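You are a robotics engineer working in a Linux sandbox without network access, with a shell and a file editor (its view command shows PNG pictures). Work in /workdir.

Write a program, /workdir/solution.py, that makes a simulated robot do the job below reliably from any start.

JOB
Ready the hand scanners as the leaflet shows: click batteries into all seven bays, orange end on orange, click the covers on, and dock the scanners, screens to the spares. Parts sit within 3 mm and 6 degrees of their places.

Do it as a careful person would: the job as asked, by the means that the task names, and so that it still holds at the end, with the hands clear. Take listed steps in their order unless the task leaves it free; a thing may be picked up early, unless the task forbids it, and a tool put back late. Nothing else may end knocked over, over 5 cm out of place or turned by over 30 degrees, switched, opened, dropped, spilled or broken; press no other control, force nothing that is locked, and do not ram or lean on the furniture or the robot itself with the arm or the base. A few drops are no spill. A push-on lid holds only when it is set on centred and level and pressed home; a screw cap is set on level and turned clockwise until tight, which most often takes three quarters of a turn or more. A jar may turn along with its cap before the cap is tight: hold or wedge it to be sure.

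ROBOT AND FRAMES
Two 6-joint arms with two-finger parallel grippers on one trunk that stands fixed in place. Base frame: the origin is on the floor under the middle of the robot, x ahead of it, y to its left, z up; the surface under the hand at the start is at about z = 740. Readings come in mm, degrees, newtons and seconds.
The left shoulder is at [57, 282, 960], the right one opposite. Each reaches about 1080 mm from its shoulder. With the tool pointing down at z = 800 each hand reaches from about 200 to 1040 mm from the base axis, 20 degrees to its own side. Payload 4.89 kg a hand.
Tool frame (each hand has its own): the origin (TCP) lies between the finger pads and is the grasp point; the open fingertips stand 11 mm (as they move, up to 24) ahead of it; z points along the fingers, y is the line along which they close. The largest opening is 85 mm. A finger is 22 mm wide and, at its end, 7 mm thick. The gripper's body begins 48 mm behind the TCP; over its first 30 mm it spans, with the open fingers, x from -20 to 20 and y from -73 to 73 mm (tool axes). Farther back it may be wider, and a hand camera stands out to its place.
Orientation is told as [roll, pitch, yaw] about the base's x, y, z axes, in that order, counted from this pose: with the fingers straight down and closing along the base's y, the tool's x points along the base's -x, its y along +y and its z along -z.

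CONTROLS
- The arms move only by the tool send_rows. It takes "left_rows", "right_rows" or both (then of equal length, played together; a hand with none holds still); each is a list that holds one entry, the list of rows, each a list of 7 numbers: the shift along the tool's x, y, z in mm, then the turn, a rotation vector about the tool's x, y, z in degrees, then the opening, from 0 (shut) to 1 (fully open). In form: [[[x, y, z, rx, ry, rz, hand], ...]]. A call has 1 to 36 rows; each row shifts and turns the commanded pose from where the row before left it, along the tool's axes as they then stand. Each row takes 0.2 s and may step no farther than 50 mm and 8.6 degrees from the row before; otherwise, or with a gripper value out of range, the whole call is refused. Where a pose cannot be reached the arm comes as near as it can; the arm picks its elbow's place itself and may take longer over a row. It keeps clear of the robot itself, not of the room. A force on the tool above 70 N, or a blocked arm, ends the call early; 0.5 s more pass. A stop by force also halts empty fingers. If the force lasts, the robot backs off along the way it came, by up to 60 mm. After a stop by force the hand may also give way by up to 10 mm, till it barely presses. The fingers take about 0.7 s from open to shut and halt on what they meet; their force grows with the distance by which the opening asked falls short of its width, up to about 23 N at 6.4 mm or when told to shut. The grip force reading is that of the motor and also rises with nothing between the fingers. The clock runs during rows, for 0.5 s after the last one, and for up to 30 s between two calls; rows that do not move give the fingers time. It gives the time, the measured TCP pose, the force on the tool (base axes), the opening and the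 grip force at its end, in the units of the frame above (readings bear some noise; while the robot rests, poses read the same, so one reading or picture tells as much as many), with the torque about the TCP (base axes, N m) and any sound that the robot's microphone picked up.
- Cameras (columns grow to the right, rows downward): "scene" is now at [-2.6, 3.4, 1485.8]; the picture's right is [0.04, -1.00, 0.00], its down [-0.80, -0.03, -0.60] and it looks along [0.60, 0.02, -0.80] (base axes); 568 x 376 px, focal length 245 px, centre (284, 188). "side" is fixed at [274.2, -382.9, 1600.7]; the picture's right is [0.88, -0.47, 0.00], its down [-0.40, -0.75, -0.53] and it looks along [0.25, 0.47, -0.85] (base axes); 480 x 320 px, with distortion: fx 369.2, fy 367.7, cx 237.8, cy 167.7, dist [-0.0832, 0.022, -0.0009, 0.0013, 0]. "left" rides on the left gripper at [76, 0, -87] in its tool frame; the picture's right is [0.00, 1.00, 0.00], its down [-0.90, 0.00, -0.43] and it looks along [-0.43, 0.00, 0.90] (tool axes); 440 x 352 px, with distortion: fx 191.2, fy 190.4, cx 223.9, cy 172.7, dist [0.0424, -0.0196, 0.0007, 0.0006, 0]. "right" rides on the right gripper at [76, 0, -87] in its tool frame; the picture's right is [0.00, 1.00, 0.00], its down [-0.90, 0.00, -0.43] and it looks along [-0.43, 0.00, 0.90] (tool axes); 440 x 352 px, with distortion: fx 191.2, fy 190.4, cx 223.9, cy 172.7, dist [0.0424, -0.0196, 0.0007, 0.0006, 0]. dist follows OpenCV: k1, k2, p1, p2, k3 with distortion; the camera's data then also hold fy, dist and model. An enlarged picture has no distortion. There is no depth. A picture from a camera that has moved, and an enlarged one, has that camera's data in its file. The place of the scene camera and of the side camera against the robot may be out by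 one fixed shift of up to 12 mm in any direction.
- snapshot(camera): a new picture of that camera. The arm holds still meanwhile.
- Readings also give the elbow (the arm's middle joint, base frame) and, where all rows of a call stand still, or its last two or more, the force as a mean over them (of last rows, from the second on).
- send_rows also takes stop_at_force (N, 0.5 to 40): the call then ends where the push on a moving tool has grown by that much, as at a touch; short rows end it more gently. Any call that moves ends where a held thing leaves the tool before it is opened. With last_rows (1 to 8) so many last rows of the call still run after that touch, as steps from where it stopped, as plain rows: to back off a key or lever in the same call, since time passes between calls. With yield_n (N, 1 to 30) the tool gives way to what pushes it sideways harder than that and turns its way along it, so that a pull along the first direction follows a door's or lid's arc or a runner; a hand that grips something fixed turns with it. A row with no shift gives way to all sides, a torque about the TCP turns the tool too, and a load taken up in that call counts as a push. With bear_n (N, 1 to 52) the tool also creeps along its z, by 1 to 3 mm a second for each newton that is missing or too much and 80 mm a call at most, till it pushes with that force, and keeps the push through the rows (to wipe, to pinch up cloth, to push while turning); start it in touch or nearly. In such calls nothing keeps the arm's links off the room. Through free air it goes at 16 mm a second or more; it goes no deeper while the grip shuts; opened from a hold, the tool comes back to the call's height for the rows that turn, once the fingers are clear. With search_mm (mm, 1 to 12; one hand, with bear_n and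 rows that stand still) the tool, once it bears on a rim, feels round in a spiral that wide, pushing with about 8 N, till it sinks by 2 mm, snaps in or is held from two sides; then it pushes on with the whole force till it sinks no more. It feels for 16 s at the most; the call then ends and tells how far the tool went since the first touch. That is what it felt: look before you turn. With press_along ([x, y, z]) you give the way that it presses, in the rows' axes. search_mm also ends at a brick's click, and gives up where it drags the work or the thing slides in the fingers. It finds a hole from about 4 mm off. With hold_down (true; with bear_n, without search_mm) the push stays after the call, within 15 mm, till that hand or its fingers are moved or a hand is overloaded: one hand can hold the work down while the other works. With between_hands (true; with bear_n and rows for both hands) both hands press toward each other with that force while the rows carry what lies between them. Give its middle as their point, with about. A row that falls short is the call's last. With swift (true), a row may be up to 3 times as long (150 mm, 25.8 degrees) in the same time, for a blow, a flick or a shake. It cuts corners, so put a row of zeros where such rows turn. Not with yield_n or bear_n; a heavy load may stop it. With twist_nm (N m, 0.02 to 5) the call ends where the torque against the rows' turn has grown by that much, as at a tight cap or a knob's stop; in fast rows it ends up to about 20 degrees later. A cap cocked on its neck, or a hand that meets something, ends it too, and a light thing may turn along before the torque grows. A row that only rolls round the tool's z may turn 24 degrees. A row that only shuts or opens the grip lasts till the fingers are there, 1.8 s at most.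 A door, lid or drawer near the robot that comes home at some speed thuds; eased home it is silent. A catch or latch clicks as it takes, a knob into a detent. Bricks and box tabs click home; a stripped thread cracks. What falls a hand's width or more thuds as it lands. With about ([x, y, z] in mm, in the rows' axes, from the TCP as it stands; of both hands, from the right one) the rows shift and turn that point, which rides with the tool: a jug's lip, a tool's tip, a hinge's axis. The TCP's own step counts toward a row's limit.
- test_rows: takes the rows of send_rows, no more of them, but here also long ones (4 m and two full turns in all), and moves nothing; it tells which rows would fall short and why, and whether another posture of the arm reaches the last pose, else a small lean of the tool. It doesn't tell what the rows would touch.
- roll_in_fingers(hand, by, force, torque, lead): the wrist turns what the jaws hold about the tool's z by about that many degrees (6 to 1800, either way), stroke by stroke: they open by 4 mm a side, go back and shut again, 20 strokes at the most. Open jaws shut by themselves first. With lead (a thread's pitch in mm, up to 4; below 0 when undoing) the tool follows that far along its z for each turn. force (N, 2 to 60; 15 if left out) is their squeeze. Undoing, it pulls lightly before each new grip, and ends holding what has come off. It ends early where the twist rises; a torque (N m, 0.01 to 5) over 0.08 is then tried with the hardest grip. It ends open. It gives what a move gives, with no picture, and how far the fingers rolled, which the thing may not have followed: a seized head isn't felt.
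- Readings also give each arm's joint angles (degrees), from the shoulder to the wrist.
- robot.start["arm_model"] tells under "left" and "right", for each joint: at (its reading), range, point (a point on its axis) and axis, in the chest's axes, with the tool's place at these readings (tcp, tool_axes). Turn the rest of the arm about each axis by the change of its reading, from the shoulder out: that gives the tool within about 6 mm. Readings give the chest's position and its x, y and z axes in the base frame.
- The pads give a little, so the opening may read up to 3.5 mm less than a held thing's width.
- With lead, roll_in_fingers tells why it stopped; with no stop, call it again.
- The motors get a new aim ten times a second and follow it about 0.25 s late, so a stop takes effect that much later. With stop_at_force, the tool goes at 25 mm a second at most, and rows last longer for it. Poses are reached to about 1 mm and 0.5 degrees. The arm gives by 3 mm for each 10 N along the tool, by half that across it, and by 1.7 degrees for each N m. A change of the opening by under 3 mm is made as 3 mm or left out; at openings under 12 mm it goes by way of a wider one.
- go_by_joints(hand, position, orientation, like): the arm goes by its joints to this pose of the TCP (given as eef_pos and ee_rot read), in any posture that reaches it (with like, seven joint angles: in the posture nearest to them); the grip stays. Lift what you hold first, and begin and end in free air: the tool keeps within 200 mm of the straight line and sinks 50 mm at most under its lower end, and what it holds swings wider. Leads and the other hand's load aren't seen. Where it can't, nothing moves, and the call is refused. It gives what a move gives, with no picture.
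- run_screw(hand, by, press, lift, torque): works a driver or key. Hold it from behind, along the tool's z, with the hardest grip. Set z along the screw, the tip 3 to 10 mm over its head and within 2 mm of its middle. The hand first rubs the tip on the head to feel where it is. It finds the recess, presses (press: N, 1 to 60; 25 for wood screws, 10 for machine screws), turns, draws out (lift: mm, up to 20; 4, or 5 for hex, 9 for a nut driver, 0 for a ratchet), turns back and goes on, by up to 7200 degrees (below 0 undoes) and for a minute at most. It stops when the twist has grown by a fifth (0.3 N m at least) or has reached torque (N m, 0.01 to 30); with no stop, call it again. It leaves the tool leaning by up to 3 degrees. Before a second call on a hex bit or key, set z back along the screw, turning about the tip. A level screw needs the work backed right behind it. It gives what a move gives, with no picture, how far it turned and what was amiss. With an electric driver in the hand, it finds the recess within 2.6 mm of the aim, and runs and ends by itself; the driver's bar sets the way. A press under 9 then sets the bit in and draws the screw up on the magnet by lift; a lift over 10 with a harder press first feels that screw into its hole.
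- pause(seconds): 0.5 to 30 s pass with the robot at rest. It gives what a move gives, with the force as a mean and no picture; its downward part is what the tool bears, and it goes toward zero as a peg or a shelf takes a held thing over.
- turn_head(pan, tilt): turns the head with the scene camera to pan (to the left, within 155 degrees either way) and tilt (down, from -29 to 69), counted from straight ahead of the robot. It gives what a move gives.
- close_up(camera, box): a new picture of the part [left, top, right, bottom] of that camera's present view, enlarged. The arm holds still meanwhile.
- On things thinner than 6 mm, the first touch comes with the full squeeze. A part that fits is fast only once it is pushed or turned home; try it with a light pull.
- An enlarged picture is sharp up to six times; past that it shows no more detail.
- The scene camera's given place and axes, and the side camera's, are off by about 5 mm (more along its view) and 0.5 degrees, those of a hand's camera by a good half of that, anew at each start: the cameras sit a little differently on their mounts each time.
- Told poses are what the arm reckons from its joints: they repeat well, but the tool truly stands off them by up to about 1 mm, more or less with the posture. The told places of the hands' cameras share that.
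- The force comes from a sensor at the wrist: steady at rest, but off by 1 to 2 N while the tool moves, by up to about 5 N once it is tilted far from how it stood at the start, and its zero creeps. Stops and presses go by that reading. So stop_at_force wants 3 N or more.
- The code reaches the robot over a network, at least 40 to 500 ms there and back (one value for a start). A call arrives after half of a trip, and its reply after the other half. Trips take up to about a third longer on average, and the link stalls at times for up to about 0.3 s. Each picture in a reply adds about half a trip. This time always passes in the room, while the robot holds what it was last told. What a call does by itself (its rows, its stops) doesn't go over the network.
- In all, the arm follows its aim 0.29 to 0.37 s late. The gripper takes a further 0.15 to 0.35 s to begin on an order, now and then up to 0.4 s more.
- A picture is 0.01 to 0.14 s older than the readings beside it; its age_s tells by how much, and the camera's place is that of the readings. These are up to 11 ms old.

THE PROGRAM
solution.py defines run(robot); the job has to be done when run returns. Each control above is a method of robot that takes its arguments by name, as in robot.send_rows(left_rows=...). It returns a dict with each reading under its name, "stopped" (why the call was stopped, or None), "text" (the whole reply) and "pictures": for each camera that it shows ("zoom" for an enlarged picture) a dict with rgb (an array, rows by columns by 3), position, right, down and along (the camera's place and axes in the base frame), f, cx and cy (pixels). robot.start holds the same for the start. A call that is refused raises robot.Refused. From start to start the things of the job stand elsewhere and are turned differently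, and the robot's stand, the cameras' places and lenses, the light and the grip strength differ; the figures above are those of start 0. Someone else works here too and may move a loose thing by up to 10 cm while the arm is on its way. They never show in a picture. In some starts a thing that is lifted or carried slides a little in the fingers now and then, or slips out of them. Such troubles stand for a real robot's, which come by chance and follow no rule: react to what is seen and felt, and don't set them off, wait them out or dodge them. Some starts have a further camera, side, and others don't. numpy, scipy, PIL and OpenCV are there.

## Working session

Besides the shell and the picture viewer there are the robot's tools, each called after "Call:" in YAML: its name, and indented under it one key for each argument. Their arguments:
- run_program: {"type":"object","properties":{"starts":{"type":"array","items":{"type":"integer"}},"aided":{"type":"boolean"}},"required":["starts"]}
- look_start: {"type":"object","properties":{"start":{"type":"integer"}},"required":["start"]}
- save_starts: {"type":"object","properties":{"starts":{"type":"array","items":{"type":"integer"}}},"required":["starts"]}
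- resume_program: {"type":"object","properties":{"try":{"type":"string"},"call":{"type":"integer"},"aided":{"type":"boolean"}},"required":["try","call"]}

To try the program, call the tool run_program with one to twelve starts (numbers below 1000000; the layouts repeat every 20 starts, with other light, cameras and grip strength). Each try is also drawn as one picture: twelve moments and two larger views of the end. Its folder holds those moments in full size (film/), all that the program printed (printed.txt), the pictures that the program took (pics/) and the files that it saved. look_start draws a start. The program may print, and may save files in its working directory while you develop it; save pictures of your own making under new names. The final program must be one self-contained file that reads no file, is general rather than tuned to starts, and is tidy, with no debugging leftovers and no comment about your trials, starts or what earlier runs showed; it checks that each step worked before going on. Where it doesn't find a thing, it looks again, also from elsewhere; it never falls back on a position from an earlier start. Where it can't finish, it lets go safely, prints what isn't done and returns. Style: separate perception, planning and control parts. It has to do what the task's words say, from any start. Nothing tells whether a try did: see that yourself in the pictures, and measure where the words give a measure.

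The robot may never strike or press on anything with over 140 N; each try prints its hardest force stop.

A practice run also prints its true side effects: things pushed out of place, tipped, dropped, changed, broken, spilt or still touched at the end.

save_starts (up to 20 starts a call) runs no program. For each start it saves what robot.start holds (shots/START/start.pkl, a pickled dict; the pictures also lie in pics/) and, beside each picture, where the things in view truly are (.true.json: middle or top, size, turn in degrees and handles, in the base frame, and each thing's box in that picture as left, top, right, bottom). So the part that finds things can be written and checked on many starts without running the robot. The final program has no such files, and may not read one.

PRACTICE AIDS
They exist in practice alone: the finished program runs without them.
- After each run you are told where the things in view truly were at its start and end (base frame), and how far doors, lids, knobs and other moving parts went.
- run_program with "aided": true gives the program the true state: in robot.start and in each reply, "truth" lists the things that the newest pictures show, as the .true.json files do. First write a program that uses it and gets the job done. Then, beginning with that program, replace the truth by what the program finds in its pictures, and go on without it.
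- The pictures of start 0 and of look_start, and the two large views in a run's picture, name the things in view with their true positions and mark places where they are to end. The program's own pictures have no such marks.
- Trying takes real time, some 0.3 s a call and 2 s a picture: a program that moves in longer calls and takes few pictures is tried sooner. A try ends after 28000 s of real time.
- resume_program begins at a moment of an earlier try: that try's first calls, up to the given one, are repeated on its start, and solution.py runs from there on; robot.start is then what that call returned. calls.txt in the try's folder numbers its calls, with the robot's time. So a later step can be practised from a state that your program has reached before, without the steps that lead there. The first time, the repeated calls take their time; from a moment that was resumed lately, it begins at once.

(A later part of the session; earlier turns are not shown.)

View /workdir/runs/027_start79/film.png

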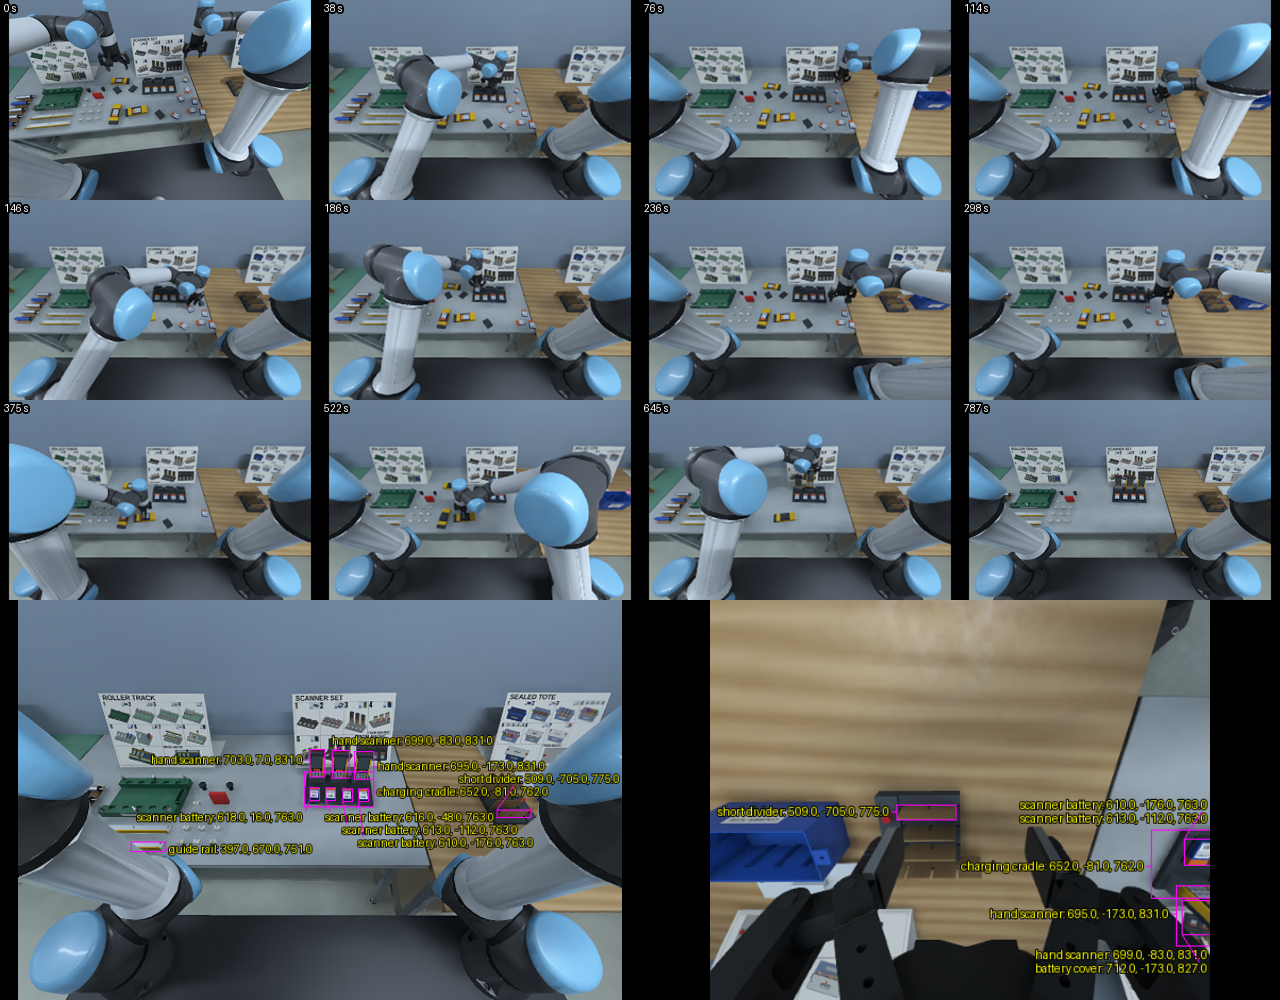

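```bash
cd /workdir && sed -n 560,1110p solution.py
```

```text
        return np.concatenate([m / (1 + (m / 0.3) ** 2) ** 0.25 for m in misses] + [0.5 * x / spread])

    marks, bays, docks = [], [], []
    for view in views:
        rough = view.find(CRADLE, cradle, 25, any_turn=False) or [cradle]
        fit = view.fit(cradle_edges, rough[0], (8, 8, 6, 1, 1, 3), (6, 4, 2, 1, 0.7))
        marks.append(view.marks(cradle_edges, fit.pose, 0.7))
        bays.append(fit.support)
        docks.append(view.fit(lambda eye: cradle_edges(eye, (), DOCKS), fit.pose, np.repeat((1, 0.1), 3), (1,)).support)
    if min(bays) < 0.7 or np.mean(docks) < 0.7:  # the bays alone also fit one bay further on
        raise Trouble("the cradle is not where it was seen")
    spread = np.r_[3, 3, 5, 0.5, 0.5, 0.5, 30, 30, 0.5, 5, np.full(3 * len(views), 0.35)]
    x = least_squares(misfit, np.zeros(len(spread)), method="lm").x
    if np.abs(x[10:]).max() > 1.8:
        raise Trouble("the views of the cradle disagree")
    return nudge(x[:6]), unpack(x)[1]


def relief(things):
    """A function that gives the height of the table, or of the things on it, under points."""
    def cells(points):
        index = (points[..., :2] - WORK_AREA[:2, 3] + WORK_RADIUS) / 4
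        return tuple(np.moveaxis(np.clip(index, 0, len(heights) - 1).astype(int), -1, 0))

    heights = np.full((int(WORK_RADIUS / 2),) * 2, TABLE)
    for thing in things:
        points = carry(thing.pose, thing.kind.middle + thing.kind.skin)
        np.maximum.at(heights, cells(points), points[:, 2] - BAY_DEPTH * (thing.kind is SCANNER))
    heights = cv2.erode(heights, np.ones((3, 3)))
    return lambda points: heights[cells(points)]


class Likeness:
    """How well a part of one kind matches the shades and the creases in a few views of one place."""

    def __init__(self, kind, views, things, random):
        self.kind, self.views, self.random = kind, views, random
        self.some = random.permutation(len(kind.skin))[:400]
        nesting = (DOCK, BATTERY) if kind is COVER else (DOCK,)
        self.ground = relief(thing for thing in things if thing.kind not in nesting)
        self.depths = [view.depths(things) for view in views]
        evidence = [[*view.evidence(things), *view.creases()] for view in views]
        self.maps = {by: [np.array([cv2.GaussianBlur(view.grown(layer, by), (0, 0), 1.2 + by) for layer in maps])
                          for view, maps in zip(views, evidence)] for by in TOLERANCES}

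    def match(self, turns, middles, tolerance):
        """Each pose's score, and the most that it could be. In doubt a part lies level, and never inside another."""
        kind, backs = self.kind, turns.inv().as_matrix()
        shades, normals = kind.shades[self.some], kind.normals[self.some]
        skin, rims, ahead = (points @ backs + middles[:, None]
                             for points in (kind.skin[self.some], kind.rims, kind.ahead))
        sunk = np.maximum((self.ground(skin) - skin[..., 2]).max(1) - 1 - tolerance, 0)
        tilt = np.degrees(np.arccos(np.abs(backs[..., 2]).max(1).clip(0.98, 1)))
        total, most = -8 * sunk - tilt, 0
        for view, maps, depths in zip(self.views, self.maps[tolerance], self.depths):
            eye = view.pose[:3, 3]
            sight = turns.inv().apply(eye - middles)
            nearness = 300 / np.linalg.norm(sight, axis=1, keepdims=True)
            areas = np.maximum(sight @ normals.T, 0) * nearness ** 3 / 300
            lengths = 2 * ((sight[:, None] - kind.rims) * kind.rim_faces > 0).any(2) * nearness
            across, down = np.moveaxis(view.project(ahead) - view.project(rims), -1, 0)
            directions = len(PAINTS) + np.round(np.arctan2(down, across) / np.pi * DIRECTIONS).astype(int) % DIRECTIONS
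            for points, layers, weights, best in ((skin, shades, areas, np.where(shades == WHITE, 0.2, 1)),
                                                  (rims, directions, lengths, 0.5)):
                pixels = view.pixels(points)
                shown = np.linalg.norm(points - eye, axis=2) < depths[pixels] + 8 + tolerance
                total = total + (weights * shown * maps[(layers, *pixels)]).sum(1)
                most = most + (weights * np.maximum(shown, 0.3) * best).sum(1)
        return total, most

    def likely_middles(self, count):
        """Random points in space, mostly where all views show the kind's colours."""
        view, colours = self.views[1], np.setdiff1d(self.kind.shades, WHITE)
        pixels = self.random.random((60000, 2)) * view.image.shape[1::-1]
        points = view.beneath(pixels, TABLE + self.random.uniform(5, 25 + self.kind.size[1] / 2, len(pixels)))
        votes = sum(maps[colours].max(0)[view.pixels(points)]
                    for view, maps in zip(self.views, self.maps[TOLERANCES[0]]))
        odds = np.exp(3 * np.float64(votes))
        return points[self.random.choice(len(points), count, p=odds / odds.sum())]


def likeliest(kind, views, things):
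    """The pose, turned any way, in which a part best matches the views, and that match as a share of a full one.

    Random poses are bred toward a good match, at first with much tolerance. Of the three broods
    the last begins away from the place that the others found.
    """
    def breed(shunned=math.inf, count=640):
        turns, middles = Rotation.from_quat(random.normal(size=(4 * count, 4))), likeness.likely_middles(4 * count)
        for step, tolerance in zip(np.geomspace(kind.size[1] / 5, 0.5, 28), np.repeat(TOLERANCES, 7)):
            scores = likeness.match(turns, middles, tolerance)[0]
            scores[np.linalg.norm(middles - shunned, axis=1) < 25 * (tolerance > 1)] = -math.inf
            parents = np.repeat(np.argsort(-scores)[:count // 8], 8)
            steps = random.normal(0, step, (count, 6)) * random.random((count, 1))
            flips = Rotation.from_rotvec(np.pi * np.eye(20, 3)[random.integers(20, size=count)])
            turns = turns[parents] * flips * Rotation.from_rotvec(steps[:, 3:] * 3 / kind.size[[1, 0, 1]])
            middles = middles[parents] + steps[:, :3]
        totals, most = likeness.match(turns, middles, TOLERANCES[-1])
        best = totals.argmax()
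        pose = shift(*middles[best]) @ turn(*turns[best].as_rotvec(degrees=True)) @ shift(*-kind.middle)
        return totals[best], totals[best] / most[best], pose

    random = np.random.default_rng()
    likeness = Likeness(kind, views, things, random)
    best = max(breed(), breed(), key=lambda brood: brood[0])
    return max(best, breed(carry(best[2], kind.middle)), key=lambda brood: brood[0])[1:]


# ======================================================================================
# Perception: what lies where
# ======================================================================================

# How far a guess may be out, as three shifts and three turns.
LEVEL = (5, 5, 0.4, 0.05, 0.05, 6)
IN_HAND = (3, 1, 4, 1, 4, 1)
FROM_AFAR = (10, 10, 15, 0.01, 0.01, 3)

FOREIGN_HEIGHT = 65.0
TELLING_SHADES = {CRADLE: [DARK], SCANNER: [GOLD], BATTERY: [BLUE, ORANGE], COVER: [DARK]}
LEAST_MATCH = {CRADLE: 0.4, SCANNER: 0.35, BATTERY: 0.55, COVER: 0.58}
TURNED_OVER = shift(z=COVER.size[2]) @ turn(x=180)


class Part:
    """A part; one that has strayed may lie anywhere near its pose."""

    def __init__(self, kind, pose, strayed=False):
        self.kind, self.pose, self.strayed = kind, pose, strayed
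        self.searched = False
        self.failed_grasps = []

    @property
    def middle(self):
        return carry(self.pose, self.kind.middle)

    @property
    def lies_flat(self):
        return self.pose[2, 2] > 0.995 and abs(self.pose[2, 3] - TABLE) < 4


class Seat:
    """A place on a host part, and whether a part of the kind has gone home in it."""

    def __init__(self, kind, host, offset):
        self.kind, self.host, self.offset = kind, host, offset
        self.filled = False

    @property
    def pose(self):
        return self.host.pose @ self.offset


class Scene:
    """Where the parts were last seen, and how far the job has come."""

    def __init__(self):
        self.cradle = Part(CRADLE, WORK_AREA, strayed=True)
        self.loose = []
        self.seats = [Seat(BATTERY, self.cradle, bay) for bay in SPARE_BAYS]
        self.seats += [Seat(SCANNER, self.cradle, dock @ UPRIGHT) for dock in DOCKS]
        self.first_view = self.last_view = None
        self.surroundings = self.foreign_gaps = None
        self.spots = []

    def lying(self, kind):
        return [part for part in self.loose if part.kind is kind]

    def vacant(self, kind):
        return [seat for seat in self.seats if seat.kind is kind and not seat.filled]

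    def strays(self, *kinds):
        return [part for part in [self.cradle] + self.loose if part.strayed and part.kind in kinds]

    def things(self, leave_out=lambda part: part.strayed):
        """The parts with what is on them; as a rule, those whose place is known."""
        parts = [part for part in [self.cradle] + self.loose if not leave_out(part)]
        docks = [Part(DOCK, self.cradle.pose @ dock) for dock in DOCKS if self.cradle in parts]
        return parts + docks + [seat for seat in self.seats if seat.filled and seat.host in parts]

    def obstacles(self, points, but=None):
        """How far the points lie beside each thing on the table, and the heights of the things' tops."""
        gaps, tops = [np.full(len(points), -math.inf)], [TABLE]
        if self.first_view:
            gaps.append(self.foreign_gaps[self.first_view.pixels(points * (1, 1, 0) + (0, 0, TABLE))])
            tops.append(TABLE + FOREIGN_HEIGHT)
        for thing in self.things(lambda part: part is but):
            back = inverse(at_height(levelled(thing.pose), 0))
            corners, local = carry(back @ thing.pose, lattice(*thing.kind.box)), carry(back, points)
            gaps.append(np.maximum(local - corners.max(0), corners.min(0) - local)[:, :2].max(1))
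            tops.append(corners[:, 2].max())
        return np.array(gaps), np.array(tops)[:, None]

    # ---- views of the whole table

    def begin(self, view):
        """Take stock of the parts, and of all else that stands on the table."""
        cradles = sightings(view, CRADLE)
        if not cradles:
            raise Trouble("the cradle is not to be seen")
        self.cradle.pose, self.cradle.strayed = cradles[0], False
        for kind in (SCANNER, BATTERY, COVER):
            poses = sightings(view, kind)
            for k in range(len(self.vacant(kind))):
                self.loose.append(Part(kind, poses[k]) if k < len(poses) else Part(kind, cradles[0], strayed=True))
            if kind is SCANNER:
                self.seats += [seat for part in self.loose
                               for seat in (Seat(BATTERY, part, SCANNER_BAY), Seat(COVER, part, COVER_SEAT))]
        self.first_view = self.last_view = view
        self.surroundings = view.evidence(self.things()) > 0.9
        foreign = self.surroundings.any(0) & binary_fill_holes(view.shades() == WHITE)
        foreign = cv2.morphologyEx(np.uint8(foreign), cv2.MORPH_OPEN, np.ones((13, 13)))
        scale = np.linalg.norm(self.cradle.middle - view.pose[:3, 3]) / view.lens[0, 0]
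        self.foreign_gaps = (distance_transform_edt(foreign == 0) - distance_transform_edt(foreign)) * scale

    def review(self, view):
        """Note which loose parts no longer lie as they did."""
        self.last_view = view
        for kind in (SCANNER, BATTERY, COVER):
            poses = sightings(view, kind) if self.lying(kind) else []
            for part in self.lying(kind):
                near = [pose for pose in poses if apart(pose, part.pose) < 22]
                part.strayed = part.strayed or not near or not part.lies_flat
                if not part.strayed:
                    part.pose, part.searched = near[0], False

    def correct(self, cradle):
        """Take the cradle's exact pose, and put the overviews right by it. Returns their camera's error."""
        view, error = self.last_view, np.eye(4)
        for rough in view.find(CRADLE, cradle, 80, any_turn=False)[:1]:
            fit = view.fit(lambda eye: cradle_edges(eye, docks=DOCKS), rough, FROM_AFAR, (4, 3, 2, 1.5, 1))
            error = cradle @ inverse(fit.pose if fit.support > 0.6 else rough)
        pixels = view.project([part.middle for part in self.loose])
        for overview in {self.first_view, view}:
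            overview.pose = error @ overview.pose
        for part, place in zip(self.loose, view.beneath(pixels, np.array([part.middle[2] for part in self.loose]))):
            part.pose = shift(*place - part.middle) @ part.pose
        self.cradle.pose, self.cradle.searched = cradle, False
        self.spots = [part.pose[:2, 3] for part in self.loose if not part.strayed]
        return error

    def hints(self, part):
        """Where to look for a stray: at new blots of its colours, at its last place, at older blots of its size."""
        def blots(mask, largest):
            mask = cv2.morphologyEx(np.uint8(mask), cv2.MORPH_OPEN, np.ones((2, 2)))
            _, _, stats, pixels = cv2.connectedComponentsWithStats(np.uint8(view.grown(mask, 4)))
            places = [place for place, area in zip(view.beneath(pixels, TABLE + 12), stats[:, cv2.CC_STAT_AREA])
                      if 500 < area < largest * part.kind.size[:2].prod()
                      and np.linalg.norm(place - WORK_AREA[:3, 3]) < WORK_RADIUS]
            return sorted(places, key=lambda place: np.linalg.norm(place - part.middle))

        view, colours = self.last_view, TELLING_SHADES[part.kind]
        shown = (view.evidence(self.things())[colours] > 0.9).any(0)
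        old = view.grown(self.surroundings[colours].any(0), 2) > 0
        last = np.r_[part.middle[:2], TABLE + 20]
        hints = []
        for place in blots(shown & ~old, 6)[:3] + [last] + blots(shown, 2)[:4]:
            if all(np.linalg.norm(place - other) > 40 for other in hints):
                hints.append(place)
        return hints

    # ---- close views

    def recognise(self, part, views):
        """Take a stray's pose from close views, if they show it. Returns where it seems to be, if anywhere.

        Of several strays of one kind, the one that was last seen nearest is taken to be the one in view.
        """
        share, pose = likeliest(part.kind, views, self.things())
        if part.kind is COVER and wrong_side(views, pose):
            pose = pose @ TURNED_OVER
        found = Part(part.kind, pose)
        known = any(thing.kind is part.kind and np.linalg.norm(carry(thing.pose, part.kind.middle) - found.middle) < 12
                    for thing in self.things())
        if share > LEAST_MATCH[part.kind] and not known:
            nearest = min(self.strays(part.kind), key=lambda stray: apart(stray.pose, pose))
            nearest.pose = levelled(pose) if found.lies_flat or part is self.cradle else pose
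            nearest.strayed, nearest.searched = False, True
            if nearest is not part:
                return self.recognise(part, views)
        return found.middle if share > 0.1 and not known else None

    def host_edges(self, seat):
        """The model of the seat's host as it now is."""
        seats = [other for other in self.seats if other.host is seat.host]
        empty = [other.offset for other in seats if other.kind is BATTERY and not other.filled]
        filled = [other.offset for other in seats if other.kind is BATTERY and other.filled]
        docks = [other.offset @ inverse(UPRIGHT) for other in self.vacant(SCANNER) if seat.kind is SCANNER]

        def model(eye):
            rows = cradle_edges(eye, empty, docks) if seat.host is self.cradle else scanner_edges(eye, bool(empty))
            return rows + [row for bay in filled for row in placed(battery_edges, bay, eye)]
        return model

    def sight_host(self, view, seat):
        """Take the pose of the seat's host from a close view, in which the nearest bay serves as the landmark."""
        host = seat.host
        host.pose = levelled(host.pose)
        bay = min((other for other in self.seats if other.host is host and other.kind is BATTERY),
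                  key=lambda other: apart(other.pose, seat.pose))
        found = [] if seat.kind is SCANNER else view.find(BATTERY if bay.filled else BAY, bay.pose, 25, any_turn=False)
        around = self.host_edges(seat)
        fit = max((view.fit(lambda eye: placed(around, inverse(bay.offset), eye), guess, LEVEL, (4, 3, 2, 1, 0.7))
                   for guess in [bay.pose] + found), key=lambda fit: fit.count)
        # One of the cradle's bays looks like the next, so a cradle that has moved is sought as a whole.
        moved = host is self.cradle and not host.searched and apart(fit.pose, bay.pose) > 6
        host.strayed = moved or fit.support < 0.6 or fit.count < 25
        if host.strayed:
            raise Trouble(f"the {host.kind.name} is not where it was seen")
        host.pose, host.searched = fit.pose @ inverse(bay.offset), False


def wrong_side(views, cover):
    """Whether the views show a cover's hollow side where the pose has its top, or the other way round."""
    sights = [carry(inverse(cover), view.pose[:3, 3]) - COVER.middle for view in views]
    return sum((view.hollowness(cover) - 0.22) * (sight[2] / np.linalg.norm(sight)) ** 3
               for view, sight in zip(views, sights)) > 0


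def sightings(view, kind):
    """The poses of all that looks like a part of the kind lying flat on the table, the best first."""
    fits = [(rough, view.fit(kind.edges, rough, (2, 2, 0.1, 0.01, 0.01, 3), (4, 2, 1.5)))
            for rough in view.find(kind, WORK_AREA, WORK_RADIUS)]
    return [fit.pose if fit.support > 0.6 else rough for rough, fit in fits]


def sight(view, part):
    """The exact pose of a part that lies flat, from a close view of the place where it was last seen."""
    kind, guess = part.kind, levelled(part.pose)
    for rough in sorted(view.find(kind, guess, 25, any_turn=False), key=lambda pose: apart(pose, guess)) + [guess]:
        fit = max((view.fit(kind.edges, rough @ shift(x, y), LEVEL, (3, 2, 1, 0.7))
                   for x, y in product((0, -4, 4), repeat=2)), key=lambda fit: fit.support)
        if fit.support > 0.7:
            return fit.pose
    raise Trouble(f"the {kind.name} is not where it was seen")


def sight_held(view, kind, tool, held):
    """The pose in the tool's frame of a part that may have moved in the fingers, or None.

    Of the poses that fit about equally well, the one that has moved least is taken.
    """
    def merit(fit):
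        return fit.support - np.abs(difference(tool, fit.pose)) @ (0.012, 0.05, 0.012, 0.03, 0.02, 0.03)

    def model(eye):
        return placed(kind.edges, held, eye)

    fits = [view.fit(model, tool @ shift(x, 0, z), IN_HAND, (2, 1, 0.7)) for x, z in product((0, -3, 3), (0, 4))]
    best = max(fits + [view.fit(model, tool, IN_HAND, (6, 4, 2, 1, 0.7))], key=merit)
    return inverse(tool) @ best.pose @ held if best.support > 0.45 else None


def stands_docked(view, seat):
    """Whether a close view shows a scanner standing straight and deep in its dock."""
    view.blockers.append((seat.pose @ inverse(UPRIGHT), *DOCK.box))
    fit = view.fit(scanner_edges, seat.pose, (3, 3, 3, 3, 3, 3))
    off = difference(seat.pose, fit.pose)
    return fit.support > 0.5 and np.abs(off[:3]).max() < 3.5 and np.abs(off[3:]).max() < 5


# ======================================================================================
# Planning: the arms' ways
# ======================================================================================

FREE_HEIGHT = TABLE + 94.0
CAMERA = np.array([76.0, 0.0, -87.0])
SIGHT_LINE = np.array([-0.43, 0.0, 0.903])
WRIST_BOXES = [((38, -24, -115), (100, 24, -72)), ((-60, -60, -330), (60, 60, -150))]


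class Kinematics:
    """One arm's joints: where they put the tool, and whether they can follow a way."""

    def __init__(self, model, chest):
        self.moving = [k for k, (low, high) in enumerate(model["range"]) if high > low]
        self.rest = np.array(model["at"])[self.moving]
        self.limits = np.array(model["range"])[self.moving]
        self.points = carry(chest, model["point"])[self.moving]
        axes = np.array(model["axis"])[self.moving] @ chest[:3, :3].T
        self.axes = axes / np.linalg.norm(axes, axis=1, keepdims=True)
        self.cross = np.array([np.cross(np.eye(3), axis) for axis in self.axes])
        tool = shift(*model["tcp"])
        tool[:3, :3] = Rotation.from_matrix(np.transpose(model["tool_axes"])).as_matrix()
        self.tool = chest @ tool

    def forward(self, joints):
        """The tool's pose, and its shift and turn for a degree of each joint."""
        pose, points, axes = np.eye(4), [], []
        for angle, point, axis, cross in zip(np.radians(joints - self.rest), self.points, self.axes, self.cross):
            points.append(pose[:3, :3] @ point + pose[:3, 3])
            axes.append(pose[:3, :3] @ axis)
            link = np.eye(4)
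            link[:3, :3] += math.sin(angle) * cross + (1 - math.cos(angle)) * cross @ cross
            link[:3, 3] = point - link[:3, :3] @ point
            pose = pose @ link
        pose = pose @ self.tool
        shifts = np.radians(np.cross(axes, pose[:3, 3] - np.array(points)))
        return pose, np.hstack([shifts, axes]).T

    def solve(self, joints, goal):
        """The joints near the given ones that put the tool at the goal, or None."""
        for _ in range(25):
            pose, slopes = self.forward(joints)
            miss = (difference(pose, goal).reshape(2, 3) @ pose[:3, :3].T).ravel()
            if np.abs(miss).max() < 0.3:
                return joints
            step = np.linalg.solve(slopes.T @ slopes + 1e-3 * np.eye(len(joints)), slopes.T @ miss)
            joints = joints + step * min(1.0, 25 / np.abs(step).max())
        return None

    def room(self, joints):
        """How far the joints are from their limits, and the elbow and the wrist from being straight."""
        spare = np.minimum(joints - self.limits[:, 0], self.limits[:, 1] - joints)
        return float(min(*spare, spare[2] - 10, joints[4] - 4))

    def strain(self, *poses):
        """A cost that grows near the limits of the joints: infinite if a pose is out of reach."""
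        joints, least = self.rest, math.inf
        for pose in poses:
            joints = self.solve(joints, pose)
            if joints is None:
                return math.inf
            joints[-1] = wrap(joints[-1])
            least = min(least, self.room(joints))
        return 600 / least if least > 8 else math.inf

    def follows(self, joints, poses):
        """Whether the arm can pass through the poses without a change of posture."""
        for pose in poses:
            joints = self.solve(joints, pose)
            if joints is None or self.room(joints) < 1:
                return False
        return True


def sweeps(start, goal):
    """The ways from start to goal as lists of poses, the wrist's shorter way round first."""
    _, _, z, w = Rotation.from_matrix(start[:3, :3].T @ goal[:3, :3]).as_quat()
    roll = wrap(2 * math.degrees(math.atan2(z, w)))
    swing = difference(start, goal @ turn(z=-roll))
    for angle in (roll, roll - math.copysign(360, roll)):
        count = math.ceil(max(math.hypot(angle, *swing[3:]) / 8.2, np.linalg.norm(swing[:3]) / 38, 1))
        yield [start @ nudge(swing * k / count) @ turn(z=angle * k / count) for k in range(1, count + 1)]


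def lane(scene):
    """How far before the cradle's middle the hands turn and go sideways: clear of leaflet and docked scanners."""
    return 10 if len(scene.vacant(SCANNER)) == len(DOCKS) else 130


def route(scene, arm, joints, start, goal, lowest):
    """Back to the lane, across with the wrist's turn and out again, nowhere under lowest(pose)."""
    def in_lane(pose):
        beyond = carry(inverse(scene.cradle.pose), pose[:3, 3])[1] + lane(scene)
        return shift(*-max(beyond, 0) * scene.cradle.pose[:3, 1]) @ pose if abs(pose[1, 3]) < 600 else pose

    for sweep in sweeps(in_lane(start), in_lane(goal)):
        poses = [start, *next(sweeps(start, in_lane(start))), *sweep, *next(sweeps(in_lane(goal), goal))]
        heights = maximum_filter1d([lowest(pose) for pose in poses], 3)
        poses = [at_height(pose, max(z, pose[2, 3])) for pose, z in zip(poses, heights)]
        if arm.follows(joints, poses[3::3] + [goal]):
            return poses
    raise Trouble("the arm has no way there")


def bulk(kind):
    """The box that holds a part; a scanner is carried with its cover on."""
    low, high = kind.box
    return low, high + (0, 0, COVER.size[2] * (kind is SCANNER))


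def hand_points(opening, part=None, held=None):
    """Points all through a hand and the part in it, in the tool's frame."""
    points = [lattice(*box, 4) for box in gripper_boxes(opening) + WRIST_BOXES]
    return np.vstack(points + ([carry(held, lattice(*bulk(part.kind), 6))] if part else []))


def clear_height(scene, tool, points, but):
    """The height of the tool at which its points pass just over all that lies under them."""
    points = carry(tool, points)
    gaps, tops = scene.obstacles(points, but)
    floors = np.where(gaps < 8, tops, 0).max(0).clip(TABLE + 12)
    return tool[2, 3] + 9 + (floors - points[:, 2]).max()


def crowding(scene, tool, points, but):
    """A cost for a tool whose points come close to other things, or that leans out toward the leaflet."""
    points = carry(tool, points)
    gaps, tops = scene.obstacles(points, but)
    heights = points[:, 2] - tops
    gap = np.maximum(gaps[1:], 4 * heights[1:]).min()
    camera, wrist = carry(tool, [CAMERA, (0, 0, -250)])[:, 0] - scene.cradle.pose[0, 3]
    return 25 * max(0.0, 4 - gap) + 100 * max(0.0, -heights[0].min()) + 2 * max(0.0, camera - 70, wrist - 200)


def tool_pose(x, y, z, yaw=0.0, pitch=0.0):
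    return lying(x, y, z, yaw) @ turn(y=pitch) @ FINGERS_DOWN


def viewpoint(target, distance, yaw, pitch):
    """The tool's pose at which its camera looks at the target point from that distance."""
    tool = tool_pose(0, 0, 0, yaw, pitch)
    return shift(*(target - carry(tool, CAMERA + distance * SIGHT_LINE))) @ tool


def lookouts(scene, arm, place):
    """Three poses high over the table from which the camera sees the place from different sides."""
    for ahead, aside in ((55, 120), (-70, 0), (55, -120)):
        farthest = min(place[0], scene.cradle.pose[0, 3] + 5) + ahead
        poses = [tool_pose(max(farthest - back, 300), place[1] + aside, TABLE + 205) for back in range(0, 180, 30)]
        yield next((pose for pose in poses if arm.strain(pose) < math.inf), poses[-1])


def over_part(grasp):
    """Where the camera sees the whole part before the fingers go down to it."""
    return grasp @ shift(-18, 0, -64)


def over_seat(kind, tool):
    """Where the camera sees both the seat and the part in the fingers: a dark cover's end against yellow."""
    if kind is SCANNER:
        return shift(z=DOCK_DEPTH + 20) @ tool
    return shift(z=26) @ tool @ shift(x=-62 if kind is COVER else -46)


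# ======================================================================================
# Planning: grips and transfers
# ======================================================================================

FULL_OPENING = 85.0
FINGER_GAP = 3.0
WIDE_GAP = 9.0
TIP_HEIGHTS = {BATTERY: 5.5, COVER: 4.0, SCANNER: 4.0}
FACES = [turn(), turn(x=180), turn(x=90), turn(x=-90), turn(y=90), turn(y=-90)]

Hold = namedtuple("Hold", "side grip")
# twin: the turn in the seat of a part that fits either way round, or None if the part is only to
# be laid flat; holds: one, or two with the part's pose at the meeting of the hands.
Transfer = namedtuple("Transfer", "cost part seat twin holds meeting")


class Grip:
    """The tool's pose in a part's frame, the width between the fingers, and a cost for a poor grip."""

    def __init__(self, tool, width, cost=0.0):
        self.tool, self.width, self.cost = tool, width, cost


def face_grips(kind, face):
    """The grips from above on a part that is turned by face: across or along, at its middle or to a side."""
    low, high = bulk(kind)
```

```bash
cd /workdir && sed -n 1110,1661p solution.py
```

```text
    low, high = bulk(kind)
    width, length, height = np.abs(face[:3, :3]) @ (high - low)
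    frame = shift(*(low + high) / 2) @ inverse(face) @ shift(z=max(TIP_HEIGHTS[kind], height - 30) - height / 2)
    for span, other, yaws in ((width, length, (90, -90)), (length, width, (0, 180))):
        for yaw, aside in product(yaws, (0, -6, 6) if other > 50 else (0,)):
            if span + 2 * WIDE_GAP < FULL_OPENING:
                tool = frame @ turn(z=yaw) @ shift(aside, 0, fingertip_lead(span)) @ FINGERS_DOWN
                yield Grip(tool, round(span, 1), 2 * abs(aside) + 50 * (span > other))


# A scanner is docked by its black end, with the camera on the side of the screen. The tool leans
# so that it reaches the docks and sees the whole scanner.
DOCKING_GRIP = Grip(shift(0, 63, 11) @ turn(x=90) @ turn(z=-90) @ turn(y=-20), 56.0)
SEATING_GRIPS = {BATTERY: list(face_grips(BATTERY, FACES[0])), COVER: list(face_grips(COVER, FACES[0])),
                 SCANNER: [DOCKING_GRIP]}
GRIPS = {kind: grips + [grip for face in FACES[kind is not SCANNER:] for grip in face_grips(kind, face)]
         for kind, grips in SEATING_GRIPS.items()}


def upright_grips(part):
    """The grips with the fingers straight down, reaching more or less deep, on a part that leans."""
    low, high = bulk(part.kind)
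    for axis, sign, depth in product(range(3), (1, -1), (3, -4)):
        span, across, up = (high - low)[axis], sign * np.eye(3)[axis], part.pose[2, :3]
        if span + 2 * WIDE_GAP < FULL_OPENING and abs(up[axis]) < 0.5 and np.abs(up).max() < 0.95:
            along = (across * (across @ up) - up) / math.sqrt(1 - up[axis] ** 2)
            tool = shift(*(low + high) / 2)
            tool[:3, :3] = np.column_stack([np.cross(across, along), across, along])
            yield Grip(tool @ shift(z=depth - fingertip_lead(span)), span, 20 - 4 * depth)


def leaning_grips(kind):
    """The grips with which the tool leans about its fingertips, and so reaches farther."""
    for grip, lean in product(GRIPS[kind], (20, -20)):
        lead = fingertip_lead(grip.width)
        yield Grip(grip.tool @ shift(z=lead - 2) @ turn(y=lean) @ shift(z=-lead), grip.width, grip.cost)


def alike(first, second):
    """Whether two grasps put the fingers in the same places."""
    step = inverse(first) @ second
    return np.linalg.norm(step[:3, 3]) < 5 and np.abs(np.diag(step)).min() > 0.96


def takings(scene, arms, part):
    """The cost of each hold by which the part can be taken from where it lies."""
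    def costs(grips):
        for grip in grips:
            grasp = part.pose @ grip.tool
            if grasp[2, 2] < -0.6:
                cost = grip.cost + crowding(scene, grasp, hand_points(grip.width + 2 * FINGER_GAP), part)
                cost += 200 * (1 + grasp[2, 2] + sum(alike(grasp, failed) for failed in part.failed_grasps))
                for side in SIDES:
                    strain = arms[side].strain(grasp, over_part(grasp))
                    if strain < math.inf:
                        yield Hold(side, grip), cost + strain

    return dict(costs([*GRIPS[part.kind], *upright_grips(part)])) or dict(costs(leaning_grips(part.kind)))


def approach_opening(scene, part, grip):
    """The opening with which the fingers come down: wider, if there is room, for a part whose pose is less sure."""
    gaps = (WIDE_GAP - 1, 5.0, FINGER_GAP) if part.searched else (FINGER_GAP,)
    return min((grip.width + 2 * gap for gap in gaps),
               key=lambda opening: crowding(scene, part.pose @ grip.tool, hand_points(opening), part) - opening)


def puttings(arms, seat):
    """Each hold by which a part can be put into the seat, as (cost, hold, twin)."""
    twins = (turn(), turn(z=180)) if seat.kind is COVER else (turn(),)
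    ways = [(arms[side].strain(tool, over_seat(seat.kind, tool)), Hold(side, grip), twin)
            for side, grip, twin in product(SIDES, SEATING_GRIPS[seat.kind], twins)
            for tool in [seat.pose @ twin @ grip.tool]]
    return [way for way in ways if way[0] < math.inf]


@lru_cache(maxsize=None)
def clash(first, second):
    """Whether two hands with these grips on one part would touch each other."""
    points = np.vstack([hand_points(second.width + 2 * gap) for gap in (0, WIDE_GAP)])
    points = carry(inverse(first.tool) @ second.tool, points)
    boxes = gripper_boxes(first.width) + gripper_boxes(first.width + 2 * WIDE_GAP) + WRIST_BOXES
    return any(np.all((points + 4 > low) & (points - 4 < high), 1).any() for low, high in boxes)


def meeting(scene, arms, part, holds):
    """The cost and the part's pose for the easiest, lowest meeting of the hands before the cradle."""
    left, right = (hold.grip for hold in sorted(holds, key=lambda hold: hold.side))
    if clash(left, right):
        return math.inf, None
    across = right.tool[:3, 2] - left.tool[:3, 2]
    downward = right.tool[:3, 2] + left.tool[:3, 2] - 0.01 * (right.tool[:3, 0] + left.tool[:3, 0])
    facing = np.eye(4)
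    facing[1, :3] = across / np.linalg.norm(across)
    facing[0, :3] = np.cross(downward, across) / np.linalg.norm(np.cross(downward, across))
    facing[2, :3] = np.cross(facing[0, :3], facing[1, :3])
    points = np.vstack([lattice(*bulk(part.kind), 6)] + [carry(grip.tool @ shift(z=-back), hand_points(grip.width))
                                                         for grip in (left, right) for back in (0, 60)])
    options = []
    for (aside, before), (yaw, tip), roll in product(((100, 185), (-20, 185), (40, lane(scene) + 50)),
                                                     ((0, 0), (25, 10), (-25, -10)), (0, 35, -35)):
        pose = shift(*carry(scene.cradle.pose, (aside, -before, 0))) @ turn(z=yaw) @ turn(x=tip) @ turn(y=roll)
        pose = pose @ facing @ shift(*-part.kind.middle)
        pose = at_height(pose, clear_height(scene, pose, points, part) + 8)
        strain = sum(arms[side].strain(pose @ grip.tool, pose @ grip.tool @ shift(z=-90)) for side, grip in holds)
        options.append((strain + carry(pose, part.kind.middle)[2] - TABLE, pose))
    return min(options, key=lambda option: option[0])


def transfers(scene, arms, part, seats):
    """For each seat, the easiest way to bring the part there: at once, from hand to hand or by way of the table."""
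    taking = takings(scene, arms, part)
    meet = lru_cache(maxsize=None)(lambda *holds: meeting(scene, arms, part, holds))
    for seat, putting in seats.items():
        relaying = [(1e5 if part.lies_flat else 450, hold, None) for hold in taking]
        best = min((Transfer(taking[hold] + cost, part, seat, twin, [hold], None)
                    for cost, hold, twin in putting + relaying if hold in taking),
                   key=lambda way: way.cost, default=Transfer(math.inf, part, seat, None, [], None))
        pairs = [(taking[first] + cost + 200, (first, second), twin) for first in taking
                 for cost, second, twin in putting if first.side != second.side]
        for cost, holds, twin in sorted(pairs, key=lambda pair: pair[0]):
            if cost + 100 < best.cost and cost + meet(*holds)[0] < best.cost:
                best = Transfer(cost + meet(*holds)[0], part, seat, twin, holds, meet(*holds)[1])
        yield best._replace(cost=best.cost + apart(part.pose, seat.pose) / 20)


def next_transfer(scene, arms, kind, side):
    """What to bring where next, such that all seats get a part in reach.

    First comes a part that lies askew or, of the scanners, one beside the docks; then one that
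    lies free, and one for the hand of that side.
    """
    def urgency(way):
        beside = kind is SCANNER and carry(inverse(scene.cradle.pose), way.part.middle)[1] > -100
        return way.part.lies_flat, not beside, way.cost > 150, way.holds[0].side != side, way.cost

    seats = {seat: puttings(arms, seat) for seat in scene.vacant(kind)}
    table = [list(transfers(scene, arms, part, seats)) for part in scene.lying(kind) if not part.strayed]
    if not table:
        raise Trouble(f"a {kind.name} is not to be found")
    pairs = zip(*linear_sum_assignment([[min(way.cost, 1e6) for way in row] for row in table]))
    ways = [table[part][seat] for part, seat in pairs if table[part][seat].holds]
    if not ways:
        raise Trouble(f"no {kind.name} can be brought to its place")
    return min(ways, key=urgency)


def resting_place(scene, arms, side, tool, opening, part, held):
    """The tool's pose at which it sets the part down on a free spot of the table, if possible in reach of both arms."""
    def cost(goal):
        above = tool_pose(*goal[:2, 3], FREE_HEIGHT)
        strain = arms[side].strain(goal) + sum(min(arm.strain(above), 100) for arm in arms.values())
        way = np.linalg.norm(difference(tool, goal))
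        return 3 * crowding(scene, shift(z=1) @ goal, points, part) + strain + way / 10

    face = min(FACES, key=lambda face: (face @ inverse(held))[2, 2])
    rest = shift(z=TABLE - carry(face, lattice(*bulk(part.kind)))[:, 2].min()) @ face @ inverse(held)
    points = hand_points(opening, part, held)
    return min((lying(*spot, 0, yaw) @ rest for spot in scene.spots for yaw in range(0, 360, 45)), key=cost)


# ======================================================================================
# Control: the hands
# ======================================================================================

PARKED = {"left": tool_pose(400, 640, 1020), "right": tool_pose(400, -640, 1020)}


class Link:
    """The robot, with its latest readings and the clicks that were heard."""

    def __init__(self, robot):
        self.robot = robot
        self.readings = dict(robot.start)
        self.clicks = 0

    def call(self, control, **arguments):
        try:
            reply = getattr(self.robot, control)(**arguments)
        except self.robot.Refused as refusal:
            raise Trouble(f"{control} was refused: {refusal}") from refusal
        self.readings.update(reply)
        self.clicks += any(word in str(reply.get("heard", "")) for word in ("snap", "click"))
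        return reply

    def close_up(self, camera, box):
        return self.call("close_up", camera=camera, box=[int(v) for v in box])["pictures"]["zoom"]


class Hand:
    """One arm with its gripper and camera. Moves start from the measured pose."""

    def __init__(self, link, side, scene):
        self.link, self.side, self.scene = link, side, scene
        start = link.robot.start
        chest = shift(*start["chest position"])
        chest[:3, :3] = Rotation.from_matrix(np.transpose(start["chest axes"])).as_matrix()
        self.arm = Kinematics(start["arm_model"][side], chest)
        self.mount = inverse(self.pose) @ told_pose(start["pictures"][side])
        self.whole_picture = start["pictures"][side]
        self.opening = FULL_OPENING
        self.part = self.grip = self.held = None

    def reading(self, name):
        return self.link.readings[f"{self.side}_{name}"]

    @property
    def pose(self):
        pose = shift(*self.reading("eef_pos"))
        pose[:3, :3] = Rotation.from_euler("xyz", self.reading("ee_rot"), degrees=True).as_matrix()
        return pose @ FINGERS_DOWN

    @property
    def width(self):
        return self.reading("grip_width")

    def check_hold(self):
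        """Note where the held part is, and whether it is still there."""
        if self.part:
            self.part.pose = self.pose @ self.held
            if self.width < self.grip.width - 5:
                part, self.part = self.part, None
                part.pose = levelled(part.pose)
                raise Trouble(f"the {part.kind.name} slipped out of the {self.side} hand")

    def send(self, poses, step=45.0, still=2, **options):
        """Go straight from pose to pose and stand still. Returns why it stopped early, if it did."""
        rows, at = [], self.pose
        for goal in poses:
            way = difference(at, goal)
            count = math.ceil(max(np.linalg.norm(way[:3]) / step, np.linalg.norm(way[3:]) / 8.4) - 1e-3)
            rows += [[*turn(*-way[3:] * k / count)[:3, :3] @ way[:3] / count, *way[3:] / count] for k in range(count)]
            at = goal
        rows = [[*map(float, row), self.opening / FULL_OPENING] for row in rows + [[0] * 6] * still]
        for first in range(0, len(rows), 36):
            reply = self.link.call("send_rows", **{f"{self.side}_rows": [rows[first:first + 36]]}, **options)
            self.check_hold()
            if reply["stopped"]:
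                return reply["stopped"]
        return None

    def move(self, *poses, step=45.0):
        """Go through free air and check the arrival."""
        stopped = self.send(poses, step)
        miss = difference(self.pose, poses[-1])
        if stopped or np.linalg.norm(miss[:3]) > 14 or np.linalg.norm(miss[3:]) > 4:
            raise Trouble(f"the {self.side} hand did not get through: {stopped or 'out of reach'}")

    def travel(self, goal):
        """Go to the goal over the things on the table. A part is kept low, and stops short of a lower goal."""
        points = hand_points(max(self.width, self.opening), self.part, self.held)

        def lowest(pose):
            return max(clear_height(self.scene, pose, points, self.part), 0 if self.part else FREE_HEIGHT)

        joints = np.array(self.reading("joint angles"))[self.arm.moving]
        end = at_height(goal, max(goal[2, 3], lowest(goal))) if self.part else goal
        self.move(*route(self.scene, self.arm, joints, self.pose, goal, lowest), end)

    def park(self):
        if apart(self.pose, PARKED[self.side]) > 30:
            self.travel(PARKED[self.side])

    def settle(self, goal, tolerance):
        """Nudge the tool till it stands at the goal: its joints stick a little."""
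        for gain in (1.0, 0.6, 0.6, 0.6, 0.6):
            miss = difference(self.pose, goal)
            if max(np.abs((goal - self.pose)[:2, 3]).max(), abs(miss[5]), np.abs(miss[3:5]).max() / 2) < tolerance:
                return
            self.move(self.pose @ nudge(gain * miss))

    def feel(self, goal, step=4.0):
        """Go to the goal slowly and stop at a touch. Returns whether there was one."""
        return bool(self.send([goal], step, still=1, stop_at_force=5))

    def press(self, force):
        """Push straight down with the force."""
        down = (self.pose[:3, :3].T @ (0, 0, -1)).tolist()
        self.send([], still=12, bear_n=force, press_along=down)

    def take(self, part, grip):
        """Bring the open fingers round the part and shut them on it."""
        grasp = part.pose @ grip.tool
        before = grasp @ shift(z=-44)
        self.move(before)
        self.settle(before, 0.8)
        if self.feel(grasp, 5) and difference(self.pose, grasp)[2] > 2.5:
            part.failed_grasps.append(grasp)
            raise Trouble(f"something is in the way of the fingers at the {part.kind.name}")
        self.opening = 0.0
        self.send([], still=1)
        for _ in range(2):
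            if self.width > grip.width + 2:
                self.send([], still=3)
        if not grip.width - 4 < self.width <= grip.width + 2:
            part.failed_grasps.append(grasp)
            raise Trouble(f"the {self.side} hand missed the {part.kind.name}")
        self.part, self.grip, self.held = part, grip, inverse(grip.tool)

    def let_go(self, gap=FINGER_GAP + 1, back=45.0):
        """Open the fingers by the gap on either side and draw them back."""
        self.part, self.opening = None, float(min(max(self.opening, self.width + 2 * gap), FULL_OPENING))
        self.send([], still=1)
        if self.send([self.pose @ shift(z=-back)], 15):
            raise Trouble(f"the {self.side} hand is caught")

    def look(self, point, zoom):
        """An enlarged view of what lies round the point."""
        camera = self.pose @ self.mount
        size = np.array(self.whole_picture["rgb"].shape[1::-1])
        half = size / (2 * zoom)
        middle = np.clip(View(self.whole_picture, camera).project(point), half, size - half)
        picture = self.link.close_up(self.side, [*np.round(middle - half), *np.round(middle + half)])
        self.check_hold()
        return View(picture, camera, [(self.pose, *box) for box in gripper_boxes(self.width)])


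# ======================================================================================
# Control: the job
# ======================================================================================

STEPS = {BATTERY: 7, COVER: 3, SCANNER: 3}
ATTEMPTS = 12
ZOOMS = {BATTERY: 2.0, COVER: 1.8, SCANNER: 1.5}
LINE_UP_HEIGHTS = {BATTERY: 7.0, COVER: 13.0, SCANNER: DOCK_DEPTH + 6}
PUSH_HEIGHTS = {BATTERY: 6.0, COVER: 7.0, SCANNER: DOCK_DEPTH - 6}
PUSHES = {BATTERY: (21, 27), COVER: (21, 27), SCANNER: (12, 20)}


class Job:
    """The steps of the job, with a check after each and a new try where one fails."""

    def __init__(self, robot):
        self.link, self.scene = Link(robot), Scene()
        self.hands = {side: Hand(self.link, side, self.scene) for side in SIDES}
        self.arms = {side: hand.arm for side, hand in self.hands.items()}
        self.side = "right"
        self.pan = 0
        self.overview_error = np.eye(4)

    def work(self):
        self.attempt(self.take_stock)
        self.attempt(lambda: self.calibrate("left"))
        self.attempt(lambda: self.calibrate("right", confirm=True), afresh=True)
        self.assemble()

    def assemble(self):
        for kind in STEPS:
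            while self.scene.vacant(kind):
                self.attempt(lambda: self.bring(kind))
        self.attempt(self.clear_hands)

    def attempt(self, step, afresh=False):
        """Do the step, and try again after trouble. A fresh try begins with clear hands and a look at the table."""
        for tried in range(ATTEMPTS):
            try:
                if (tried or afresh) and self.scene.first_view:
                    self.clear_hands()
                    self.scene.review(self.overview())
                return step()
            except (Trouble, ValueError) as trouble:
                print(f"Trouble: {trouble}.")
        raise Trouble("too many troubles")

    # ---- getting about

    def use(self, side):
        """The hand of that side, with the other one out of its way."""
        self.side = side
        self.hands["left" if side == "right" else "right"].park()
        return self.hands[side]

    def clear_hands(self):
        """Lay down what is held, draw the hands back and park them."""
        for hand in sorted(self.hands.values(), key=lambda hand: hand.part is not None):
            if hand.part:
                self.lay_down(hand)
            if apart(hand.pose, PARKED[hand.side]) > 30:
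                hand.let_go()
                hand.park()

    def lay_down(self, hand):
        """Lower the held part onto a free spot of the table."""
        opening = hand.width + 2 * FINGER_GAP
        goal = resting_place(self.scene, self.arms, hand.side, hand.pose, opening, hand.part, hand.held)
        hand.travel(goal)
        hand.feel(shift(z=-5) @ goal)

    # ---- looking

    def overview(self):
        """The whole table as the head's camera sees it, pieced together from enlarged pictures."""
        self.link.call("turn_head", pan=self.pan, tilt=51)
        height, width = self.link.robot.start["pictures"]["scene"]["rgb"].shape[:2]
        across, down = width // 4, height // 4
        tiles = [[self.link.close_up("scene", (left, top, left + across, top + down))
                  for left in range(across // 2, 3 * across, across)] for top in (down, 2 * down)]
        picture = dict(tiles[0][0], rgb=np.vstack([np.hstack([tile["rgb"] for tile in row]) for row in tiles]))
        return View(picture, self.overview_error @ told_pose(picture))

    def take_stock(self):
        """Find the parts with the arms out of the way; failing that, the head turns elsewhere for the next try."""
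        for hand in self.hands.values():
            hand.park()
        try:
            self.scene.begin(self.overview())
        except Trouble:
            self.pan = -25 if self.pan > 0 else self.pan + 25
            raise

    def calibrate(self, side, confirm=False):
        """Find how the hand's and the head's camera sit on their mounts, from views of the cradle's empty bays.

        A cradle that was moved since the overview looks like an error of the head's camera, so that
        error is confirmed with a second overview.
        """
        for part in self.scene.strays(CRADLE):
            self.search(part)
        hand, cradle = self.use(side), self.scene.cradle.pose
        target, views = carry(cradle, (0, -38, 16)), []
        for distance, yaw, pitch in ((180, 75, 10), (235, 0, 0), (180, 0, 20), (180, -75, 10)):
            goal = viewpoint(target, distance, yaw, pitch)
            if hand.arm.strain(goal) < math.inf:
                hand.travel(goal)
                views.append(hand.look(target, 1.4))
        self.scene.cradle.strayed = True
        error, cradle = calibrate(views, cradle)
        self.scene.cradle.strayed = False
        hand.mount = hand.mount @ error
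        error = self.scene.correct(cradle)
        self.overview_error = error @ self.overview_error
        if confirm and (apart(error @ cradle, cradle) > 5 or abs(yaw_of(error)) > 1.2):
            raise Trouble("the cradle was moved between two looks")

    def search(self, part):
        """Look for a stray at each place where it may be; where it half shows, look once more right there."""
        for place in self.scene.hints(part):
            if not part.strayed:
                return
            seeming = self.scene.recognise(part, self.look_round(place, part.kind))
            if part.strayed and seeming is not None and np.linalg.norm(seeming - place) > 30:
                self.scene.recognise(part, self.look_round(seeming, part.kind))

    def look_round(self, place, kind):
        """Views of the place from three sides, wide enough for a part of the kind."""
        hand, views = self.use("left" if place[1] > 0 else "right"), []
        hand.opening = FULL_OPENING
        for goal in lookouts(self.scene, hand.arm, place):
            hand.travel(goal)
            views.append(hand.look(place, 600 / (160 + kind.size.max())))
        return views

    # ---- handling

    def bring(self, kind):
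        """Bring one part of the kind to its place. One that stays lost has to wait: it may lie under another."""
        for part in self.scene.strays(CRADLE, SCANNER, kind):
            self.search(part)
        way = next_transfer(self.scene, self.arms, kind, self.side)
        hand = self.pick(way.part, way.holds[0])
        if way.twin is None:
            raise Trouble(f"the {kind.name} has to be laid down and taken anew")
        if way.meeting is not None:
            hand = self.hand_over(hand, way.holds[1], way.meeting)
        self.place(hand, way.seat, way.twin)

    def pick(self, part, hold):
        """Look at the part from close by, take it and lift it."""
        hand, grip = self.use(hold.side), hold.grip
        hand.opening = approach_opening(self.scene, part, grip)
        hand.travel(over_part(part.pose @ grip.tool))
        part.strayed = True
        if not part.searched:
            part.pose = sight(hand.look(part.middle, ZOOMS[part.kind]), part)
        hand.take(part, grip)
        hand.move(shift(z=20) @ hand.pose, step=10)
        return hand

    def hand_over(self, giver, hold, place):
        """Pass the part to the other hand, which takes it by another face."""
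        taker, part = self.hands[hold.side], giver.part
        giver.travel(place @ inverse(giver.held))
        taker.opening = hold.grip.width + 2 * WIDE_GAP
        taker.travel(part.pose @ hold.grip.tool @ shift(z=-90))
        held = sight_held(giver.look(part.middle, ZOOMS[part.kind]), part.kind, giver.pose, giver.held)
        giver.held = giver.held if held is None else held
        giver.check_hold()
        taker.take(part, hold.grip)
        giver.let_go(WIDE_GAP, 70)
        self.use(hold.side)
        return taker

    def place(self, hand, seat, twin):
        """Bring the held part over its seat, look at both, push it home and let go."""
        part, kind = hand.part, seat.kind
        for aside in (0, 8, -8):
            hand.travel(over_seat(kind, seat.pose @ twin @ inverse(hand.held)) @ shift(y=aside))
            view = hand.look((part.middle + carry(seat.pose, kind.middle)) / 2, ZOOMS[kind])
            held = sight_held(view, kind, hand.pose, hand.held)
            if held is None:
                raise Trouble(f"the {kind.name} sits askew in the fingers")
            hand.held = held
            view.blockers.append((hand.pose @ held, kind.box[0] - 1, kind.box[1] + 1))
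            self.scene.sight_host(view, seat)
            if self.push_home(hand, seat.pose @ twin):
                hand.let_go()
                if kind is SCANNER and not stands_docked(hand.look(part.middle, ZOOMS[kind]), seat):
                    raise Trouble("the scanner does not stand in its dock")
                seat.filled, part.pose, part.strayed = True, seat.pose, False
                self.scene.loose.remove(part)
                return
            hand.send([shift(z=25) @ hand.pose], 8)
        raise Trouble(f"the {kind.name} does not go home")

    def push_home(self, hand, seat):
        """Line the held part up over its seat, lower it and push.

        Returns whether it went home: a battery or a cover clicks, a scanner reaches the dock's floor.
        """
        def height():
            return hand.part.pose[2, 3] - seat[2, 3]

        kind, clicks = hand.part.kind, self.link.clicks
        above = shift(z=LINE_UP_HEIGHTS[kind]) @ seat @ inverse(hand.held)
        hand.move(at_height(above, hand.pose[2, 3]), above, step=20)
        hand.settle(above, 0.35)
        hand.feel(shift(z=-LINE_UP_HEIGHTS[kind] - 3) @ hand.pose, 3)
        for force in PUSHES[kind] if height() < PUSH_HEIGHTS[kind] else ():
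            hand.press(force)
            if height() < 3.5 if kind is SCANNER else self.link.clicks > clicks:
                return True
        return False

    def give_up(self):
        """Let go safely and tell what is left to do."""
        for _ in range(3):
            try:
                self.clear_hands()
                break
            except (Trouble, ValueError) as trouble:
                print(f"Trouble: {trouble}.")
        batteries, covers, scanners = (count - sum(seat.filled and seat.kind is kind for seat in self.scene.seats)
                                       for kind, count in STEPS.items())
        print(f"Not done: {batteries} batteries to click in, {covers} covers to click on, {scanners} scanners to dock.")


def run(robot):
    job = Job(robot)
    try:
        job.work()
    except Trouble:
        job.give_up()
```

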